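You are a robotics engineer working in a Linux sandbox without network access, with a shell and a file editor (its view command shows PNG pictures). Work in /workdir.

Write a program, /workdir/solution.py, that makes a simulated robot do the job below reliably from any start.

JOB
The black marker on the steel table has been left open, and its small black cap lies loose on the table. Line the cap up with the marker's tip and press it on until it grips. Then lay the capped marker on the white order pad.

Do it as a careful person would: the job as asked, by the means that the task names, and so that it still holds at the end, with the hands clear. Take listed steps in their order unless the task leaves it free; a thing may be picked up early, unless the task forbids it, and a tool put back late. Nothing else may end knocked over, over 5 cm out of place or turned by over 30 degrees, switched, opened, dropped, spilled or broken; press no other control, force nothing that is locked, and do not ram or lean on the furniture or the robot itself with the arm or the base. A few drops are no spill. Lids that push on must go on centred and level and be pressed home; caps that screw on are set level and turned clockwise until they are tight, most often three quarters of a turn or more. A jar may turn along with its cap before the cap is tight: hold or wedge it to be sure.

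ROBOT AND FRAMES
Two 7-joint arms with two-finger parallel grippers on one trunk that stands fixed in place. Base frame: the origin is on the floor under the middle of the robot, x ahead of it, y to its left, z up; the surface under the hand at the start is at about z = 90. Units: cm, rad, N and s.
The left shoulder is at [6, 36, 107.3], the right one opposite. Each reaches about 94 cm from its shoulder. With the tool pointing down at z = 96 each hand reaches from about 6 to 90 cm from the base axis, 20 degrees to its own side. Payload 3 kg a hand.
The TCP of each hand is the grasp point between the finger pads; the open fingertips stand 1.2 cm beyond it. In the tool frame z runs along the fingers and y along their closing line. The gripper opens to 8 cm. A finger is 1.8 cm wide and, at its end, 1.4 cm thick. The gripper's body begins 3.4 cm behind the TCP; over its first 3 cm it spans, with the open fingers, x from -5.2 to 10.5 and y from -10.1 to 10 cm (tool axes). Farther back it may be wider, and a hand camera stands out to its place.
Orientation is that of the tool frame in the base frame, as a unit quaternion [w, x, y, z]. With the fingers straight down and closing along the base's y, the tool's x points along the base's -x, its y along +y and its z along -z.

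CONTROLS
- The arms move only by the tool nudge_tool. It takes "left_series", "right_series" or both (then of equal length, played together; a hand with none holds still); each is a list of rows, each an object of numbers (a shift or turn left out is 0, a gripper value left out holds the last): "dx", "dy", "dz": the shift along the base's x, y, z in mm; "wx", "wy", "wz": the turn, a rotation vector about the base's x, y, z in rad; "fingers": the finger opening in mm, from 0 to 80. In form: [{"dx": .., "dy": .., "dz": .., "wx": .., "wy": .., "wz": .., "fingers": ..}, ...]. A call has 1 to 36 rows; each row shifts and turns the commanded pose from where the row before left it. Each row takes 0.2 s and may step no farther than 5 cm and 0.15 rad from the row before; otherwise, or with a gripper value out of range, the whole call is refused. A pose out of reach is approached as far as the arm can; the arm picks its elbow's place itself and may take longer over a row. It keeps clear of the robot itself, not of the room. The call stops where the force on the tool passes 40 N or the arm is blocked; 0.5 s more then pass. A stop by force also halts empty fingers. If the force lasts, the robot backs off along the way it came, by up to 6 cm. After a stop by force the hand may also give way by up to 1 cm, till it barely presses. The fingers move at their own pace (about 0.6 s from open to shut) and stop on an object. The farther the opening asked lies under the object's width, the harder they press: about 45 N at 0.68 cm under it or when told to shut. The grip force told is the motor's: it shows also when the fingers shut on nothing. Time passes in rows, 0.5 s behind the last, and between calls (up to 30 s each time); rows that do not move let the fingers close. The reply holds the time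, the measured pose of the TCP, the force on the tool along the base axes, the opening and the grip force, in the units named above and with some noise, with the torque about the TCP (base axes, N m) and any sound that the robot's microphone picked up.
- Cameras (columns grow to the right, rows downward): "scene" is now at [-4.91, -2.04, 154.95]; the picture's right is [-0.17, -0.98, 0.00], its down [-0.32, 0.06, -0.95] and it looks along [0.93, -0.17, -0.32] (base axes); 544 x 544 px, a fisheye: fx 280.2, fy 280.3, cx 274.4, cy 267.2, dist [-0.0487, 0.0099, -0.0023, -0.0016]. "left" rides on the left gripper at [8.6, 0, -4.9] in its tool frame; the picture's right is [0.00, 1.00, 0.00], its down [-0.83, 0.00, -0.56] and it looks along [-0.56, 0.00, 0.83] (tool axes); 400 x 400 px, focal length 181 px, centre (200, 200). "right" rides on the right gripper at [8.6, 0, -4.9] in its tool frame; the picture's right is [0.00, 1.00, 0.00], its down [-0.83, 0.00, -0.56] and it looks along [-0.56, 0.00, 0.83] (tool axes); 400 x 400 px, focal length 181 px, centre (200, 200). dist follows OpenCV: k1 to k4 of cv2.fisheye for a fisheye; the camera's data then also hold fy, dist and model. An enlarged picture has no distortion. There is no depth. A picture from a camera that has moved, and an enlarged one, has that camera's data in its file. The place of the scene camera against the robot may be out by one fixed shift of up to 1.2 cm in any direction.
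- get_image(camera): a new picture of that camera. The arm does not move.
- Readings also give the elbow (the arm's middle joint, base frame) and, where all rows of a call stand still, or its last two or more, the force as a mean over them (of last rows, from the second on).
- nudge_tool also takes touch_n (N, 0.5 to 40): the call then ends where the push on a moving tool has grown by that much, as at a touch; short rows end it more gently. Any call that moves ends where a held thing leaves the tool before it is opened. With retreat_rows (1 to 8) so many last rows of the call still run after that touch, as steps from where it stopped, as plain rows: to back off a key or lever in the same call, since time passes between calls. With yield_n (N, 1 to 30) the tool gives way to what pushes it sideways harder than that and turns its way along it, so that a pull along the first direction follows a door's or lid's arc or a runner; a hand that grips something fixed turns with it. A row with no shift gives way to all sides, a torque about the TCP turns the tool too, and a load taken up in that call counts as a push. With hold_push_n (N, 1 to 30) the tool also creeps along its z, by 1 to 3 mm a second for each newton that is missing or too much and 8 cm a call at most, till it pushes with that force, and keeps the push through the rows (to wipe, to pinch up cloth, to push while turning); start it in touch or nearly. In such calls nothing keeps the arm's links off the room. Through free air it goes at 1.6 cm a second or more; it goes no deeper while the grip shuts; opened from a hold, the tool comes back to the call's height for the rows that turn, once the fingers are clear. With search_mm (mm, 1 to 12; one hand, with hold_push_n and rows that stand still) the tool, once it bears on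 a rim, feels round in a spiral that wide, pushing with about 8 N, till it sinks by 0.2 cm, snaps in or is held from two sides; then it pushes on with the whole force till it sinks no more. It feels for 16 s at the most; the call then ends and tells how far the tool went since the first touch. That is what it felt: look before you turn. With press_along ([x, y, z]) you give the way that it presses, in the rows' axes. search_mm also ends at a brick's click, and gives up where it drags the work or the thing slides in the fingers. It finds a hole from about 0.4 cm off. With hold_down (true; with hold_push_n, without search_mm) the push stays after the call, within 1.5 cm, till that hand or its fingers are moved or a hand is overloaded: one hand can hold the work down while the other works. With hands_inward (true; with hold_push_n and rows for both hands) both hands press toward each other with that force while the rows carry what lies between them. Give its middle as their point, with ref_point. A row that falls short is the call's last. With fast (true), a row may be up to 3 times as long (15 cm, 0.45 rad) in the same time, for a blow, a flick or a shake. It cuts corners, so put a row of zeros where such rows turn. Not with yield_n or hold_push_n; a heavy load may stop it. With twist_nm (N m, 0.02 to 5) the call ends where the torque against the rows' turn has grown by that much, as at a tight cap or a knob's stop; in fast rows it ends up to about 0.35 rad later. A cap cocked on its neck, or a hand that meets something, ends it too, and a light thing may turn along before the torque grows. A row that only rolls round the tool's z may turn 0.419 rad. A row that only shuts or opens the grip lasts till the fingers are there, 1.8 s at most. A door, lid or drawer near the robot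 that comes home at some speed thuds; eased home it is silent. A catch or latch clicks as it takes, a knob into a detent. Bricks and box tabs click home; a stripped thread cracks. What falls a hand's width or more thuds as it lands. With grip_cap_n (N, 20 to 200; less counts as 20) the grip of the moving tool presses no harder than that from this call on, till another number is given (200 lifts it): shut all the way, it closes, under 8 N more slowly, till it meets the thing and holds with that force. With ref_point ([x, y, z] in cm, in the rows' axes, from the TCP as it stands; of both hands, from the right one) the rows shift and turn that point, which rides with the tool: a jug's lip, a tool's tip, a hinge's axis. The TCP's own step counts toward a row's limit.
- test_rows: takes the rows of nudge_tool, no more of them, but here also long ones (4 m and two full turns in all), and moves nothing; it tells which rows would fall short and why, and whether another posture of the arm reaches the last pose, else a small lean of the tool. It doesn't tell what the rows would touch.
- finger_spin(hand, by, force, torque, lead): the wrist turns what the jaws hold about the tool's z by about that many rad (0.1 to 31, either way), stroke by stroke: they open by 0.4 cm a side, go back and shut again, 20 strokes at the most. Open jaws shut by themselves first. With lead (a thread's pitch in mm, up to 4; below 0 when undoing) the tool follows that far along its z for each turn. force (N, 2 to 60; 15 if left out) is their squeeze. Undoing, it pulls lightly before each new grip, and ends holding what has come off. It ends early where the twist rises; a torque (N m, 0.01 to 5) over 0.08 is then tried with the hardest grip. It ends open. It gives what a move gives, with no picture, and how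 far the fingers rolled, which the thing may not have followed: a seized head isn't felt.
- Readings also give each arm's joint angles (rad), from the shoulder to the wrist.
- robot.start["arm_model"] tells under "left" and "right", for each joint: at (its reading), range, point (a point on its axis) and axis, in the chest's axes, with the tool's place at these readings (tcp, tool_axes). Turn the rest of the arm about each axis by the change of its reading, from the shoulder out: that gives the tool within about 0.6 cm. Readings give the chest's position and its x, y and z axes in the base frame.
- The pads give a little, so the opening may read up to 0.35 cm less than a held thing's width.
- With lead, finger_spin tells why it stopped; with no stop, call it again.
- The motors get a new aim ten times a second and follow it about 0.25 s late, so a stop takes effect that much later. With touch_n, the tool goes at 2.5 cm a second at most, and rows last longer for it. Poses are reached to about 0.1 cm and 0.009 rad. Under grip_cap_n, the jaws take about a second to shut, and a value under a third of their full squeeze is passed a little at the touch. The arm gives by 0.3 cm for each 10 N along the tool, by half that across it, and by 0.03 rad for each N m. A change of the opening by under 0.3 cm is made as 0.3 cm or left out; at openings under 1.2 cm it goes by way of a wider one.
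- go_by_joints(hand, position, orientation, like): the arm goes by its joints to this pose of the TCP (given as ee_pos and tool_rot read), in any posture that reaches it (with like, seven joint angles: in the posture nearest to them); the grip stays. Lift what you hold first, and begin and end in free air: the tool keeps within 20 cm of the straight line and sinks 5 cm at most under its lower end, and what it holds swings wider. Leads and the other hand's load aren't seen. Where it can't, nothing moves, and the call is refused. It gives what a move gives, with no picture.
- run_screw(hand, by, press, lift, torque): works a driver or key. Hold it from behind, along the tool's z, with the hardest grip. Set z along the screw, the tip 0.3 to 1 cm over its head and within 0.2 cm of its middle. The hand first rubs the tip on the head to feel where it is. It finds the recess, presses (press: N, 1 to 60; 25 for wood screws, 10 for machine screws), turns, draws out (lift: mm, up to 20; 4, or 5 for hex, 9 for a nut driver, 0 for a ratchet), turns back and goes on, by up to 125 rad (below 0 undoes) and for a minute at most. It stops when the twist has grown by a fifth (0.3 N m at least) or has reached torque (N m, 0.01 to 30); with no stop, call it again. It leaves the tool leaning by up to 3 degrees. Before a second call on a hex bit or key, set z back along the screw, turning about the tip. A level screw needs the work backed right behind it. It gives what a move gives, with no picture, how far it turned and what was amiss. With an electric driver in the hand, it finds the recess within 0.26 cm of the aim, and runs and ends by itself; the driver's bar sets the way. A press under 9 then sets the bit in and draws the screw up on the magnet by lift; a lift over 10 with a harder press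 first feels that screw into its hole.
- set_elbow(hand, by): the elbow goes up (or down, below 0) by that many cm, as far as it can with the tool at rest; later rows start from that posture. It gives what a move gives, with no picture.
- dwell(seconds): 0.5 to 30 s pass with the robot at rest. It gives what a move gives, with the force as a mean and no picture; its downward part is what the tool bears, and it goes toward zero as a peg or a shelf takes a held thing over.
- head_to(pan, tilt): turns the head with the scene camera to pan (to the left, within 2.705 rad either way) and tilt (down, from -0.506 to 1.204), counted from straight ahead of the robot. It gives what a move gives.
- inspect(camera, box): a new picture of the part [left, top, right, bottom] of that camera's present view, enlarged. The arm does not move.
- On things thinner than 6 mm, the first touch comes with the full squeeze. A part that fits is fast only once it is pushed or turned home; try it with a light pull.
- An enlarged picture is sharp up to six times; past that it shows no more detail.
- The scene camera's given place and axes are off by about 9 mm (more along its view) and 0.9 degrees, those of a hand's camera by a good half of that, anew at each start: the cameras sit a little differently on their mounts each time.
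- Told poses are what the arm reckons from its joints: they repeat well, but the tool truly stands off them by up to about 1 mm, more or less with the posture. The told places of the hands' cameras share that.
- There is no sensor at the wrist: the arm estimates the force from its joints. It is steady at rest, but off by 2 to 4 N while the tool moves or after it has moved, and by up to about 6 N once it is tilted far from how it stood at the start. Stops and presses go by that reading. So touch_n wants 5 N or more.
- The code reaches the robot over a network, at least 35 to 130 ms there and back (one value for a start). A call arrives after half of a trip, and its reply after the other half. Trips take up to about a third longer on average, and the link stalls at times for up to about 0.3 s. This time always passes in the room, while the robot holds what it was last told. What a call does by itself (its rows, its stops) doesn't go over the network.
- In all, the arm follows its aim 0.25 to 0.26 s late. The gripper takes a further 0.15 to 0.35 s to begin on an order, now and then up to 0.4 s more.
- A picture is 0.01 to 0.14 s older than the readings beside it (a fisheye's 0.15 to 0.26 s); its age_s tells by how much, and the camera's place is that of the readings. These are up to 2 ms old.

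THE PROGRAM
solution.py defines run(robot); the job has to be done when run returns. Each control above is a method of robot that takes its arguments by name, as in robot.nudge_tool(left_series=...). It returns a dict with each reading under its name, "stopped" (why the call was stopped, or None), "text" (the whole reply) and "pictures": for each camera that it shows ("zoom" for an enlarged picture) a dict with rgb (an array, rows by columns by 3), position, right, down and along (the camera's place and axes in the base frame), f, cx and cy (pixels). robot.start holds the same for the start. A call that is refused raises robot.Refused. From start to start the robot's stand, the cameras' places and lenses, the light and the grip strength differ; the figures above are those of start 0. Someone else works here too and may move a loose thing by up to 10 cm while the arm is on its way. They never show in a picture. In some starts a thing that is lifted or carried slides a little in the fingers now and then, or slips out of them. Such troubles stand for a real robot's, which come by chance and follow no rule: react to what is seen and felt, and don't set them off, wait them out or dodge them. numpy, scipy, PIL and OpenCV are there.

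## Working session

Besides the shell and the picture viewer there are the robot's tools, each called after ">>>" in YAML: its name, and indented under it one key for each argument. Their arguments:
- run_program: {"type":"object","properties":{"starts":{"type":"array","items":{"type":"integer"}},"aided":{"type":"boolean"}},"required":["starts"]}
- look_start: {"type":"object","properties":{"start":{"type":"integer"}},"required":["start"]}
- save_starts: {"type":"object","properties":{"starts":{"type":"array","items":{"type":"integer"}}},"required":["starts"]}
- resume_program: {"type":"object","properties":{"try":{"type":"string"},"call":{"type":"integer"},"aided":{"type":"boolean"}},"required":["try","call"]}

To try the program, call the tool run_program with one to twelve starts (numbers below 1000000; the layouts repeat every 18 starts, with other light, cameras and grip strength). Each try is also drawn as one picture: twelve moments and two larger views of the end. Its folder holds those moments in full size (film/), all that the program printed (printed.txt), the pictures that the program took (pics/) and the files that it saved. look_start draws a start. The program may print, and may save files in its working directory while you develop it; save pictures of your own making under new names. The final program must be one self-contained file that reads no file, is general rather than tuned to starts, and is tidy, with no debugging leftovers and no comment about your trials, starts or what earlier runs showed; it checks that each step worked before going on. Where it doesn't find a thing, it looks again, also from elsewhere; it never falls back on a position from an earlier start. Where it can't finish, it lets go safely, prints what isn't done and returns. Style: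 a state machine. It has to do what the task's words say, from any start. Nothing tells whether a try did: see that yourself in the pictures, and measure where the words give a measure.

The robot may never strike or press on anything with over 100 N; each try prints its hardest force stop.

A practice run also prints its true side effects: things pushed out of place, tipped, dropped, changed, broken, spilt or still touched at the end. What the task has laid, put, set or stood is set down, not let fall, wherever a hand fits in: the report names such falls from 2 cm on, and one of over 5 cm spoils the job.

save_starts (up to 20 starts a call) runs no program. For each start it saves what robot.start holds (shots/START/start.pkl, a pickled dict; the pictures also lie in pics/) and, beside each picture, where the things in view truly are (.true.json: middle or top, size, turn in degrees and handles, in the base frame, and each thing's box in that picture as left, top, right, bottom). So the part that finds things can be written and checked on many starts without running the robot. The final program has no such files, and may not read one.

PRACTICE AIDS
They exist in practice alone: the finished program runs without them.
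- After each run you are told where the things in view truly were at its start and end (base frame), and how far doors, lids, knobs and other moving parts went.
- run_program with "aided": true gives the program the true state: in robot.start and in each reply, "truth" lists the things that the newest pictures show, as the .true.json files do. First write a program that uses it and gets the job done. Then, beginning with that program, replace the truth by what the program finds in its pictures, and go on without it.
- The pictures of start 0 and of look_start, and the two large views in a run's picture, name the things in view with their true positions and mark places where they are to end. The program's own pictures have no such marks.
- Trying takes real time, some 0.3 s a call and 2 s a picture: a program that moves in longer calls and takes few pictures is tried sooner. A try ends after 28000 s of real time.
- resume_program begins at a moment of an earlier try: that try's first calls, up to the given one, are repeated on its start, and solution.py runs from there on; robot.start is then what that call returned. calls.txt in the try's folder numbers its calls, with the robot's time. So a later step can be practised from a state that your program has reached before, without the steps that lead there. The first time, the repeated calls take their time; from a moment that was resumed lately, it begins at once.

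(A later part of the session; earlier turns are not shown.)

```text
45.1 survey  | ker [75.1, -12.8, 90.8] 119.0 90 in [11.6  10.71  6.6 ] | cap [59.9, -1.1, 103.7] -90.0 64 in [-0.03 -0.05  1.15] | pad [65.8, 11.8, 90.7] -66.0 0

start 14: the program ran to its end; ended at 42 s after 43 calls; force stops 1, the hardest at 44 N; side effects: none; picture: runs/011_start14/film.png
truly, at the start (base frame, cm): marker middle [69.3, -9.5, 90.7], turned -78.0 degrees; order pad middle [65.8, 11.8, 90.7], turned -66.0 degrees; box lid middle [62.9, 33.2, 96.1], turned to 98.4 degrees (shut 98.0, open 0.0); corner tab middle [59.8, -23.5, 92.5], turned to 0.0 degrees (shut 89.0, open 0.0); corner tab middle [60.0, -23.4, 92.5], turned to -0.0 degrees (shut 89.0, open 0.0); lid side flap middle [67.8, -19.8, 92.5], turned to -0.0 degrees (shut 101.0, open 0.0); side wall panel middle [51.8, -27.8, 92.5], turned to -0.0 degrees (shut 80.0, open 0.0); side wall panel middle [51.6, -27.9, 92.5], turned to -0.0 degrees (shut 80.0, open 0.0); bottle cap middle [75.9, 1.7, 108.5], turned -70.0 degrees; side wall panel middle [51.5, -28.4, 92.3], turned to 0.0 degrees (shut 80.0, open 0.0); fried-chicken box middle [65.8, 34.4, 95.9], turned -67.0 degrees; marker cap middle [62.1, -6.0, 92.1], turned -90.0 degrees; back wall panel middle [65.4, -34.8, 92.5], turned to -0.1 degrees (shut 83.0, open 0.0); stiff spare blank middle [63.6, -36.1, 92.2], turned -62.0 degrees; stiff spare blank middle [63.6, -35.8, 92.0], turned -61.0 degrees; stiff spare blank middle [63.4, -35.8, 91.9], turned -62.0 degrees
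truly, at the end (base frame, cm): marker middle [74.3, -7.5, 90.8], turned 95.0 degrees; order pad middle [65.8, 11.8, 90.7], turned -66.0 degrees; bottle cap middle [75.9, 1.7, 108.5], turned -70.0 degrees; frosted bottle middle [75.9, 1.7, 99.4], turned -70.0 degrees; lid side flap middle [67.8, -19.8, 92.5], turned to -0.0 degrees (shut 101.0, open 0.0); fried-chicken box middle [81.7, 15.5, 97.9], turned -44.0 degrees; lid side flap middle [67.6, -20.1, 92.3], turned to 0.0 degrees (shut 101.0, open 0.0); lid side flap middle [68.0, -20.4, 92.3], turned to -0.0 degrees (shut 101.0, open 0.0); corner tab middle [59.8, -23.5, 92.5], turned to 0.0 degrees (shut 89.0, open 0.0); corner tab middle [60.0, -23.4, 92.5], turned to -0.0 degrees (shut 89.0, open 0.0); corner tab middle [60.3, -23.7, 92.4], turned to -0.0 degrees (shut 89.0, open 0.0); marker cap middle [60.2, 4.2, 92.8], turned -119.0 degrees; corner tab middle [59.9, -24.0, 92.3], turned to -0.0 degrees (shut 89.0, open 0.0); corner tab middle [59.6, -23.9, 92.3], turned to 0.0 degrees (shut 89.0, open 0.0); fried-chicken box middle [85.9, 17.3, 99.4], turned -21.0 degrees; box lid middle [62.9, 33.2, 96.1], turned to 98.4 degrees (shut 98.0, open 0.0)
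truly, parts that move: box lid turns from 98 (shut) to 0 (open) degrees: 98.4 at the start, 98.4 to 98.4 on the way, 98.4 at the end; corner tab turns from 89 (shut) to 0 (open) degrees: 0 at the start, 0 to 0 on the way, 0 at the end; corner tab turns from 89 (shut) to 0 (open) degrees: -0 at the start, -0 to -0 on the way, -0 at the end; lid side flap turns from 101 (shut) to 0 (open) degrees: -0 at the start, -0 to -0 on the way, -0 at the end; side wall panel turns from 80 (shut) to 0 (open) degrees: -0 at the start, -0 to -0 on the way, -0 at the end; side wall panel turns from 80 (shut) to 0 (open) degrees: -0 at the start, -0 to -0 on the way, -0 at the end; side wall panel turns from 80 (shut) to 0 (open) degrees: 0 at the start, 0 to 0 on the way, 0 at the end; back wall panel turns from 83 (shut) to 0 (open) degrees: -0.1 at the start, -0.1 to -0.1 on the way, -0.1 at the end
0.7] -66.0 0
38.0 preS  | ker [74.3, -7.5, 90.8] 95.0 90 in [ -4.25 -14.37   9.49] | cap [60.2, 4.2, 92.8] -119.0 0 in [-0.38 11.99  0.67] | pad [65.8, 11.8, 90.7] -66.0 0
LOST
41.6 survey  | ker [74.3, -7.5, 90.8] 95.0 90 in [-10.97   8.35  34.24] | cap [60.2, 4.2, 92.8] -119.0 0 in [ 2.78 -9.88 32.15] | pad [65.8, 11.8, 90.7] -66.0 0
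41.6 survey  | ker [74.3, -7.5, 90.8] 95.0 90 in [-10.97   8.35  34.24] | cap [60.2, 4.2, 92.8] -119.0 0 in [ 2.78 -9.88 32.15] | pad [65.8, 11.8, 90.7] -66.0 0

start 15: the program ran to its end; ended at 105 s after 95 calls; force stops 0; side effects: marker/cap tipped; picture: runs/011_start15/film.png
truly, at the start (base frame, cm): marker middle [69.3, -9.5, 90.7], turned -78.0 degrees; order pad middle [65.8, 11.8, 90.7], turned -66.0 degrees; back wall panel middle [65.4, -34.8, 92.5], turned to -0.1 degrees (shut 83.0, open 0.0); corner tab middle [60.3, -23.8, 92.4], turned to -0.0 degrees (shut 89.0, open 0.0); corner tab middle [59.8, -23.5, 92.5], turned to 0.0 degrees (shut 89.0, open 0.0); corner tab middle [59.9, -24.0, 92.3], turned to -0.0 degrees (shut 89.0, open 0.0); corner tab middle [60.0, -23.5, 92.5], turned to -0.0 degrees (shut 89.0, open 0.0); corner tab middle [59.6, -23.9, 92.3], turned to 0.0 degrees (shut 89.0, open 0.0); stiff spare blank middle [63.6, -36.1, 92.2], turned -62.0 degrees; stiff spare blank middle [63.6, -35.8, 92.0], turned -61.0 degrees; stiff spare blank middle [63.4, -35.9, 91.9], turned -62.0 degrees; stiff spare blank middle [63.5, -35.9, 91.9], turned -63.0 degrees; stiff spare blank middle [63.5, -36.3, 91.6], turned -64.0 degrees; stiff spare blank middle [63.7, -36.0, 91.4], turned -63.0 degrees; stiff spare blank middle [63.5, -35.7, 91.2], turned -62.0 degrees; stiff spare blank middle [63.6, -36.0, 91.3], turned -63.0 degrees
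truly, at the end (base frame, cm): marker middle [64.1, 11.8, 91.4], turned -90.0 degrees; order pad middle [65.9, 11.9, 90.7], turned -66.0 degrees; bottle cap middle [75.9, 1.7, 108.5], turned -70.0 degrees; lid side flap middle [68.5, 25.8, 96.5], turned to 99.4 degrees (shut 104.0, open 0.0); frosted bottle middle [75.9, 1.7, 99.4], turned -70.0 degrees; marker cap middle [60.4, -4.6, 90.9], turned 130.0 degrees; box lid middle [62.9, 33.2, 96.1], turned to 98.4 degrees (shut 98.0, open 0.0); fried-chicken box middle [81.7, 15.4, 97.9], turned -44.0 degrees; fried-chicken box middle [65.8, 34.4, 95.9], turned -67.0 degrees; fried-chicken box middle [85.9, 17.3, 99.4], turned -21.0 degrees; crumpled wrapper middle [82.5, 8.3, 91.1], turned -80.0 degrees; fried-chicken box middle [87.5, 21.5, 99.9], turned -3.0 degrees; fried-chicken box middle [86.5, 27.9, 99.5], turned 7.0 degrees; lid side flap middle [78.8, 31.5, 90.8], turned to 1.3 degrees (shut 104.0, open 0.0); lid side flap middle [80.5, 30.2, 91.3], turned to -0.2 degrees (shut 104.0, open 0.0); crumpled wrapper middle [87.4, 4.3, 90.7], turned -80.0 degrees
truly, parts that move: back wall panel turns from 83 (shut) to 0 (open) degrees: -0.1 at the start, -0.1 to -0.1 on the way, -0.1 at the end; corner tab turns from 89 (shut) to 0 (open) degrees: -0 at the start, -0 to -0 on the way, -0 at the end; corner tab turns from 89 (shut) to 0 (open) degrees: 0 at the start, 0 to 0 on the way, 0 at the end; corner tab turns from 89 (shut) to 0 (open) degrees: -0 at the start, -0 to -0 on the way, -0 at the end; corner tab turns from 89 (shut) to 0 (open) degrees: -0 at the start, -0 to -0 on the way, -0 at the end; corner tab turns from 89 (shut) to 0 (open) degrees: 0 at the start, 0 to 0 on the way, 0 at the end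; lid side flap turns from 101 (shut) to 0 (open) degrees: -0 at the start, -0 to -0 on the way, -0 at the end; lid side flap turns from 101 (shut) to 0 (open) degrees: 0 at the start, 0 to 0 on the way, 0 at the end
, -4.6, 90.9] 130.0 90 | pad [65.8, 11.8, 90.7] -66.0 0
move 99.8 right [62.31, 11.79, 95.42] F [-1.8, -1.5, -0.4] gap 1.36 28.6 stop: stopped in row 3 (right hand): the force on the tool changed by as much as was asked; the commanded pose now lies on the row's line, as far along as the tool got {}
grip 101.6 right [62.31, 11.79, 95.43] F [-1.8, -1.6, -0.3] gap 3.46 0.0 stop: None {}
104.4 end  | ker [64.1, 11.8, 91.4] -90.0 90 | cap [60.4, -4.6, 90.9] 130.0 90 | pad [65.9, 11.9, 90.7] -66.0 0

start 16: the program ran to its end; ended at 111 s after 104 calls; force stops 0; side effects: none; picture: runs/011_start16/film.png
truly, at the start (base frame, cm): marker middle [69.3, -9.5, 90.7], turned -78.0 degrees; order pad middle [65.8, 11.8, 90.7], turned -66.0 degrees; box lid middle [62.9, 33.2, 96.1], turned to 98.4 degrees (shut 98.0, open 0.0); fried-chicken box middle [65.8, 34.4, 95.9], turned -67.0 degrees; back wall panel middle [65.4, -34.8, 92.5], turned to -0.1 degrees (shut 83.0, open 0.0); corner tab middle [60.3, -23.8, 92.4], turned to -0.0 degrees (shut 89.0, open 0.0); corner tab middle [59.8, -23.5, 92.5], turned to 0.0 degrees (shut 89.0, open 0.0); corner tab middle [60.0, -23.5, 92.5], turned to -0.0 degrees (shut 89.0, open 0.0); corner tab middle [59.9, -24.0, 92.3], turned to -0.0 degrees (shut 89.0, open 0.0); corner tab middle [59.6, -23.9, 92.3], turned to 0.0 degrees (shut 89.0, open 0.0); stiff spare blank middle [63.6, -36.1, 92.2], turned -62.0 degrees; stiff spare blank middle [63.6, -35.8, 92.0], turned -61.0 degrees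; stiff spare blank middle [63.4, -35.9, 91.9], turned -62.0 degrees; stiff spare blank middle [63.5, -36.3, 91.6], turned -64.0 degrees; lid side flap middle [68.0, -20.4, 92.3], turned to -0.0 degrees (shut 101.0, open 0.0); lid side flap middle [67.7, -19.8, 92.5], turned to -0.0 degrees (shut 101.0, open 0.0)
truly, at the end (base frame, cm): marker middle [64.8, 12.0, 91.5], turned -89.0 degrees; order pad middle [66.0, 11.9, 90.7], turned -66.0 degrees; bottle cap middle [75.9, 1.7, 108.5], turned -70.0 degrees; lid side flap middle [68.5, 25.8, 96.5], turned to 99.4 degrees (shut 104.0, open 0.0); marker cap middle [70.4, 11.9, 91.5], turned -91.0 degrees; frosted bottle middle [75.9, 1.7, 99.4], turned -70.0 degrees; box lid middle [62.9, 33.2, 96.1], turned to 98.4 degrees (shut 98.0, open 0.0); fried-chicken box middle [81.7, 15.4, 97.9], turned -44.0 degrees; fried-chicken box middle [65.8, 34.4, 95.9], turned -67.0 degrees; fried-chicken box middle [85.9, 17.3, 99.4], turned -21.0 degrees; crumpled wrapper middle [82.5, 8.3, 91.1], turned -80.0 degrees; fried-chicken box middle [87.5, 21.5, 99.9], turned -3.0 degrees; lid side flap middle [78.8, 31.5, 90.8], turned to 1.3 degrees (shut 104.0, open 0.0); fried-chicken box middle [86.5, 27.9, 99.5], turned 7.0 degrees; lid side flap middle [80.5, 30.2, 91.3], turned to -0.2 degrees (shut 104.0, open 0.0); crumpled wrapper middle [87.4, 4.3, 90.7], turned -80.0 degrees
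truly, parts that move: box lid turns from 98 (shut) to 0 (open) degrees: 98.4 at the start, 98.4 to 98.4 on the way, 98.4 at the end; back wall panel turns from 83 (shut) to 0 (open) degrees: -0.1 at the start, -0.1 to -0.1 on the way, -0.1 at the end; corner tab turns from 89 (shut) to 0 (open) degrees: -0 at the start, -0 to -0 on the way, -0 at the end; corner tab turns from 89 (shut) to 0 (open) degrees: 0 at the start, 0 to 0 on the way, 0 at the end; corner tab turns from 89 (shut) to 0 (open) degrees: -0 at the start, -0 to -0 on the way, -0 at the end; corner tab turns from 89 (shut) to 0 (open) degrees: -0 at the start, -0 to -0 on the way, -0 at the end; corner tab turns from 89 (shut) to 0 (open) degrees: 0 at the start, 0 to 0 on the way, 0 at the end; lid side flap turns from 101 (shut) to 0 (open) degrees: -0 at the start, -0 to -0 on the way, -0 at the end
5.8, 11.8, 90.7] -66.0 0
102.5 padF  | ker [59.3, 11.8, 101.0] -103.0 94 in [-2.5   0.02  0.95] | cap [64.9, 11.7, 100.5] -85.0 94 | pad [65.8, 11.8, 90.7] -66.0 0
103.7 padF2  | ker [64.8, 11.8, 95.9] -108.0 95 in [-2.51  0.    1.09] | cap [70.4, 11.7, 95.3] -83.0 95 | pad [65.8, 11.8, 90.7] -66.0 0
grip 108.1 right [62.31, 11.77, 92.51] F [0.0, -0.4, 2.3] gap 3.53 0.0 stop: None {}
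110.8 end  | ker [64.8, 12.0, 91.5] -89.0 89 | cap [70.4, 11.9, 91.5] -91.0 89 | pad [66.0, 11.9, 90.7] -66.0 0
```

```bash
cd /workdir; ls -la; cat base.py; cat collect.py
```

```text
total 60
drwxr-xr-x  6 agent agent 4096 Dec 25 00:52 .
drwxr-xr-x 22 root  root  4096 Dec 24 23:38 ..
-rw-r--r--  1 agent agent 2790 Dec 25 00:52 base.py
-rw-r--r--  1 agent agent 6583 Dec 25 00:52 collect.py
-rw-r--r--  1 agent agent 2634 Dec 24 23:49 kin.py
-rw-r--r--  1 agent agent  471 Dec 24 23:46 mont.py
drwxr-xr-x  2 agent agent 4096 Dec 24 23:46 pics
drwxr-xr-x 26 agent agent 4096 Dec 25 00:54 runs
drwxr-xr-x 20 agent agent 4096 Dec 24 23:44 shots
-rw-r--r--  1 agent agent 9373 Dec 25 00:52 solution.py
drwxr-xr-x  3 agent agent 4096 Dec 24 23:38 start0
-rw-r--r--  1 agent agent  533 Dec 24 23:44 t_list.py
import numpy as np
from scipy.spatial.transform import Rotation as Rot
np.set_printoptions(precision=2,suppress=True,linewidth=200)
def q2R(q): return Rot.from_quat([q[1],q[2],q[3],q[0]]).as_matrix()
def frame(z,x):
    z=np.array(z,float);z/=np.linalg.norm(z);x=np.array(x,float);x-=z*(x@z);x/=np.linalg.norm(x);return np.c_[x,np.cross(z,x),z]
def down(yaw): return frame([0,0,-1],[-np.cos(yaw),-np.sin(yaw),0])
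def proj(p,X):
    d=np.asarray(X,float)-p['position']
    x,y,z=d@p['right'],d@p['down'],d@p['along']
    if 'dist' in p:
        r=np.hypot(x,y);t=np.arctan2(r,z);k=p['dist'];td=t*(1+k[0]*t**2+k[1]*t**4+k[2]*t**6+k[3]*t**8)
        return np.array([p['cx']+p['f']*td*x/r,p['cy']+p['fy']*td*y/r])
    return np.array([p['cx']+p['f']*x/z,p['cy']+p['f']*y/z])
class B:
    def __init__(s,robot): s.robot=robot;s.r=robot.start;s.view={};s.cmd={}
    def pose(s,h): return np.array(s.r[h+'_ee_pos']),q2R(s.r[h+'_tool_rot'])
    def rows(s,h,pos,R,step=30,n=None,dry=False):
        p0,R0=s.cmd.get(h) or s.pose(h)
        R=R0 if R is None else R
        w=Rot.from_matrix(R@R0.T).as_rotvec()
        d=(np.array(pos)-p0)*10
        n=n or int(max(1,np.ceil(np.linalg.norm(d)/step),np.ceil(np.linalg.norm(w)/0.12)))
        D=np.diff(np.round(np.outer(np.arange(n+1)/n,d),1),axis=0);W=np.diff(np.round(np.outer(np.arange(n+1)/n,w),3),axis=0)
        if not dry: s.cmd[h]=(p0+D.sum(0)/10,R)
        return [dict(dx=d[0],dy=d[1],dz=d[2],wx=w[0],wy=w[1],wz=w[2]) for d,w in zip(D,W)]
    def log(s,h,tag=''):
        r=s.r;print(tag,r['t'],h,r[h+'_ee_pos'],'F',r[h+'_contact_force'],'gap',r[h+'_finger_gap'],r[h+'_grip_force'],'stop:',r['stopped'],{k:v for k,v in r.items() if 'sound' in k or 'heard' in k})
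    def move(s,h,pos,R=None,fingers=None,step=30,**kw):
        rows=s.rows(h,pos,R,step)
        if fingers is not None: rows[0]['fingers']=fingers
        s.r=s.robot.nudge_tool(**{h+'_series':rows},**kw);s.log(h,'move')
        if s.r['stopped']: s.cmd={}
    def grip(s,h,f,**kw):
        s.r=s.robot.nudge_tool(**{h+'_series':[dict(fingers=f),{},{}]},**kw);s.log(h,'grip')
    def img(s,cam):
        r=s.robot.get_image(camera=cam);s.last=r;s.view[cam]=r['pictures'][cam];return s.view[cam]
    def zoom(s,cam,X,half):
        p=s.img(cam)
        u=np.clip(proj(p,X),half,p['rgb'].shape[0]-half)
        r=s.robot.inspect(camera=cam,box=[int(u[0]-half),int(u[1]-half),int(u[0]+half),int(u[1]+half)])
        s.last=r
        return r['pictures']['zoom']
    def truth(s,name):
        t=s.last['truth']
        if isinstance(t,dict): t=t['things']
        for x in t:
            if x['name']==name: return x
    def show(s):
        for n in ('marker','marker cap'):
            t=s.truth(n); print('  TRUTH',n,t and (t['centre'],t['yaw'],t['tilt'],t['foot_top_z']))
import pickle
def run(robot):
    try: job(robot)
    except Exception as e:
        import traceback;print('EXC',traceback.format_exc()[-300:])
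    pickle.dump(DATA,open('data.pkl','wb'))
    print('\n'*2000)
DATA=[]
def job(robot):
    b=B(robot);T={}
    log0=b.log
    def log(h,tag):
        if b.r['stopped'] or b.r.get('heard') or tag=='grip': log0(h,tag)
    b.log=log
    def keep(tag,cam,r):
        p=list(r['pictures'].values())[0]
        tr={t['name']:t for t in r['truth'] if 'size' in t}
        for n in ('marker','marker cap','order pad','frosted bottle'):
            if n in tr:
                t=tr[n];T[n]=t
        DATA.append(dict(tag=tag,cam=cam,pic=p,truth=tr,r={k:v for k,v in b.r.items() if k not in('pictures','truth','text','arm_model')}))
        s=''
        for n,h in (('marker','right'),('marker cap','left'),('order pad',None)):
            if n in tr:
                t=tr[n];s+=f" | {n[-3:]} {t['centre']} {t['yaw']} {t['tilt']}"
                if h and b.r[h+'_grip_force']>10:
                    P,R=b.pose(h);s+=f" in {R.T@(t['centre']-P)}"
        print(b.r['t'],tag,s)
        return p
    def full(tag,cam): b.view[cam]=keep(tag,cam,robot.get_image(camera=cam))
    def box(tag,cam,bx): return keep(tag,cam,robot.inspect(camera=cam,box=[int(v) for v in bx]))
    def zoom(tag,cam,X,half):
        if cam=='scene': p=b.view['scene']
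        else:
            P,R=b.pose(cam);p=dict(position=P+R@[8.6,0,-4.9],right=R[:,1],down=R@[-.827,0,-.562],along=R@[-.562,0,.827],f=181,cx=200,cy=200)
        u=np.clip(proj(p,X),half,(544 if cam=='scene' else 400)-half)
        return box(tag,cam,[u[0]-half,u[1]-half,u[0]+half,u[1]+half])
    def both(pl,pr,Rl=None,Rr=None):
        n=max(len(b.rows('left',pl,Rl,dry=True)),len(b.rows('right',pr,Rr,dry=True)))
        b.r=robot.nudge_tool(left_series=b.rows('left',pl,Rl,n=n),right_series=b.rows('right',pr,Rr,n=n))
    b.r=robot.head_to(pan=0,tilt=0.7)
    pl,pr=b.pose('left')[0],b.pose('right')[0]
    both([pl[0],pl[1],120],[pr[0],pr[1],120])
    both([63,14,125],[63,-16,125],down(0),down(0))
    full('scene0','scene')
    for h in ('left','right'):
        full('surveyF',h);box('survey',h,[70,40,330,300] )
        box('fingerL',h,[20,230,160,370]);box('fingerR',h,[240,230,380,370])
    m=np.array(T['marker']['centre'])
    both([m[0]-13,m[1]+4,110],[48,-38,120])
    b.move('left',[m[0]-10,m[1]+3.5,103],fingers=40)
    full('capF','left')
    for k in range(3):
        cap=np.array(T['marker cap']['centre'])
        b.move('left',[cap[0]-1,cap[1],99],fingers=40)
        zoom('capnear','left',cap,80)
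        if np.linalg.norm(cap-T['marker cap']['centre'])<0.3: break
    b.move('left',[cap[0],cap[1],93.3],step=15,touch_n=8)
    zoom('capin','left',cap,70)
    if np.linalg.norm(cap-T['marker cap']['centre'])>0.3:
        print('CAP MOVED');cap=np.array(T['marker cap']['centre'])
        b.move('left',b.pose('left')[0]+[0,0,6]);b.move('left',[cap[0],cap[1],99]);b.move('left',[cap[0],cap[1],93.3],step=15,touch_n=8)
    b.grip('left',0)
    b.move('left',[cap[0],cap[1],99])
    zoom('capheld','left',b.pose('left')[0]-[0,0,1],55)
    b.move('left',[m[0]-11,m[1]+25,104])
    def mk():
        m=T['marker'];yaw=np.radians(m['yaw']+90);d=np.array([np.cos(yaw),np.sin(yaw),0]);return np.array(m['centre']),yaw,d
    m,yaw,d=mk()
    b.move('right',m-10*d+[0,0,22],down(yaw),fingers=40)
    zoom('markfar','right',m,80)
    for k in range(3):
        m,yaw,d=mk();g=m-(2.5 if m[0]-T.get('order pad')['centre'][0]<5 else 5.5)*d;gg=np.linalg.norm(g-m)
        b.move('right',[g[0],g[1],99],down(yaw))
        zoom('marknear','right',m-1.5*d,110)
        if np.linalg.norm(m-mk()[0])>0.3: continue
        b.move('right',[g[0],g[1],91.4],down(yaw),step=15,touch_n=8)
        full('markin','right')
        if np.linalg.norm(m-mk()[0])<0.3: break
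        b.move('right',[g[0],g[1],99])
    b.grip('right',0)
    b.move('right',[g[0],g[1],98])
    full('markheld','right')
    a,e=np.radians(90),np.radians(25)
    d=np.array([np.cos(a)*np.cos(e),np.sin(a)*np.cos(e),np.sin(e)])
    up=np.array([0,0,1.])-d*d[2];up/=np.linalg.norm(up);side=np.cross(up,d);M=np.array([d,up,side])
    bot=np.array(T['order pad']['centre'])*0+T.get('frosted bottle',{'centre':[75.9,0,0]})['centre']
    tip=np.array([bot[0]-16,bot[1]-6,102.])
    b.move('right',[tip[0],g[1]-2,99])
    b.move('right',tip-(6.65+gg)*d+0.65*up,frame(-up,-d))
    b.move('left',tip+12*d+[0,0,2],frame(-d,side))
    b.move('left',tip+4.5*d);b.move('left',tip+4.5*d)
    zoom('preL','left',tip-0.5*d,66);zoom('preR','right',tip-1*d,45);zoom('preS','scene',tip-2*d,45)
    if min(b.r['left_finger_gap'],b.r['right_finger_gap'])<1: print('LOST');both([63,14,125],[63,-16,125],down(0),down(0));box('survey','left',[70,40,330,300]);box('survey','right',[70,40,330,300]);return
    v=M@(np.array(T['marker cap']['centre'])-T['marker']['centre']);print('rel',v)
    p=b.cmd['left'][0]-v[1]*up-v[2]*side
    F0=np.array(b.r['right_contact_force'])@d
    b.move('left',p-(v[0]-7.8)*d,step=4)
    zoom('midL','left',tip-0.5*d,66);zoom('midR','right',tip-1*d,45);zoom('midS','scene',tip-2*d,45)
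    ok=False
    for o in [(0,0)]+[(r*np.cos(t),r*np.sin(t)) for r,n in ((.09,6),(.18,12),(.27,18)) for t in np.arange(n)*2*np.pi/n]:
        q=p+o[0]*up+o[1]*side
        b.move('left',q-(v[0]-7.7)*d,step=4);pre=b.pose('left')[0]-b.pose('right')[0];b.move('left',q-(v[0]-6.8)*d,step=3)
        F=np.array(b.r['right_contact_force'])@d-F0;print('poke',np.array(o),round(F,1));DATA.append(dict(tag='poke',F=F,pre=pre,post=b.pose('left')[0]-b.pose('right')[0],r=b.r))
        if F>-2.5: ok=True;break
        b.move('left',q-(v[0]-7.7)*d,step=4)
    if not ok: return
    b.move('left',q-(v[0]-3.9)*d,step=3);log0('right','pressed')
    b.move('left',q-(v[0]-5.4)*d,step=3);log0('right','eased')
    b.grip('left',45)
    b.move('left',b.pose('left')[0]+5*d)
    zoom('doneS','scene',tip-2*d,45);zoom('doneL','left',tip-0.5*d,66)
    b.move('left',[45,25,112]);b.move('left',[45,32,120],down(0))
    pad=np.array(T['order pad']['centre'])
    b.move('right',[tip[0]-2,tip[1]-4,101],down(0))
    b.move('right',[pad[0]-9,pad[1],102]);full('padF','right');pad=np.array(T['order pad']['centre'])
    b.move('right',[pad[0]-gg-1,pad[1],97]);full('padF2','right');pad=np.array(T['order pad']['centre'])
    b.move('right',[pad[0]-gg-1,pad[1],96]);b.move('right',[pad[0]-gg-1,pad[1],92.5],step=5,touch_n=5)
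    b.grip('right',35);b.move('right',b.pose('right')[0]+[0,0,4]);b.move('right',b.pose('right')[0]+[-6,0,14])
    zoom('end','right',pad,80)
```

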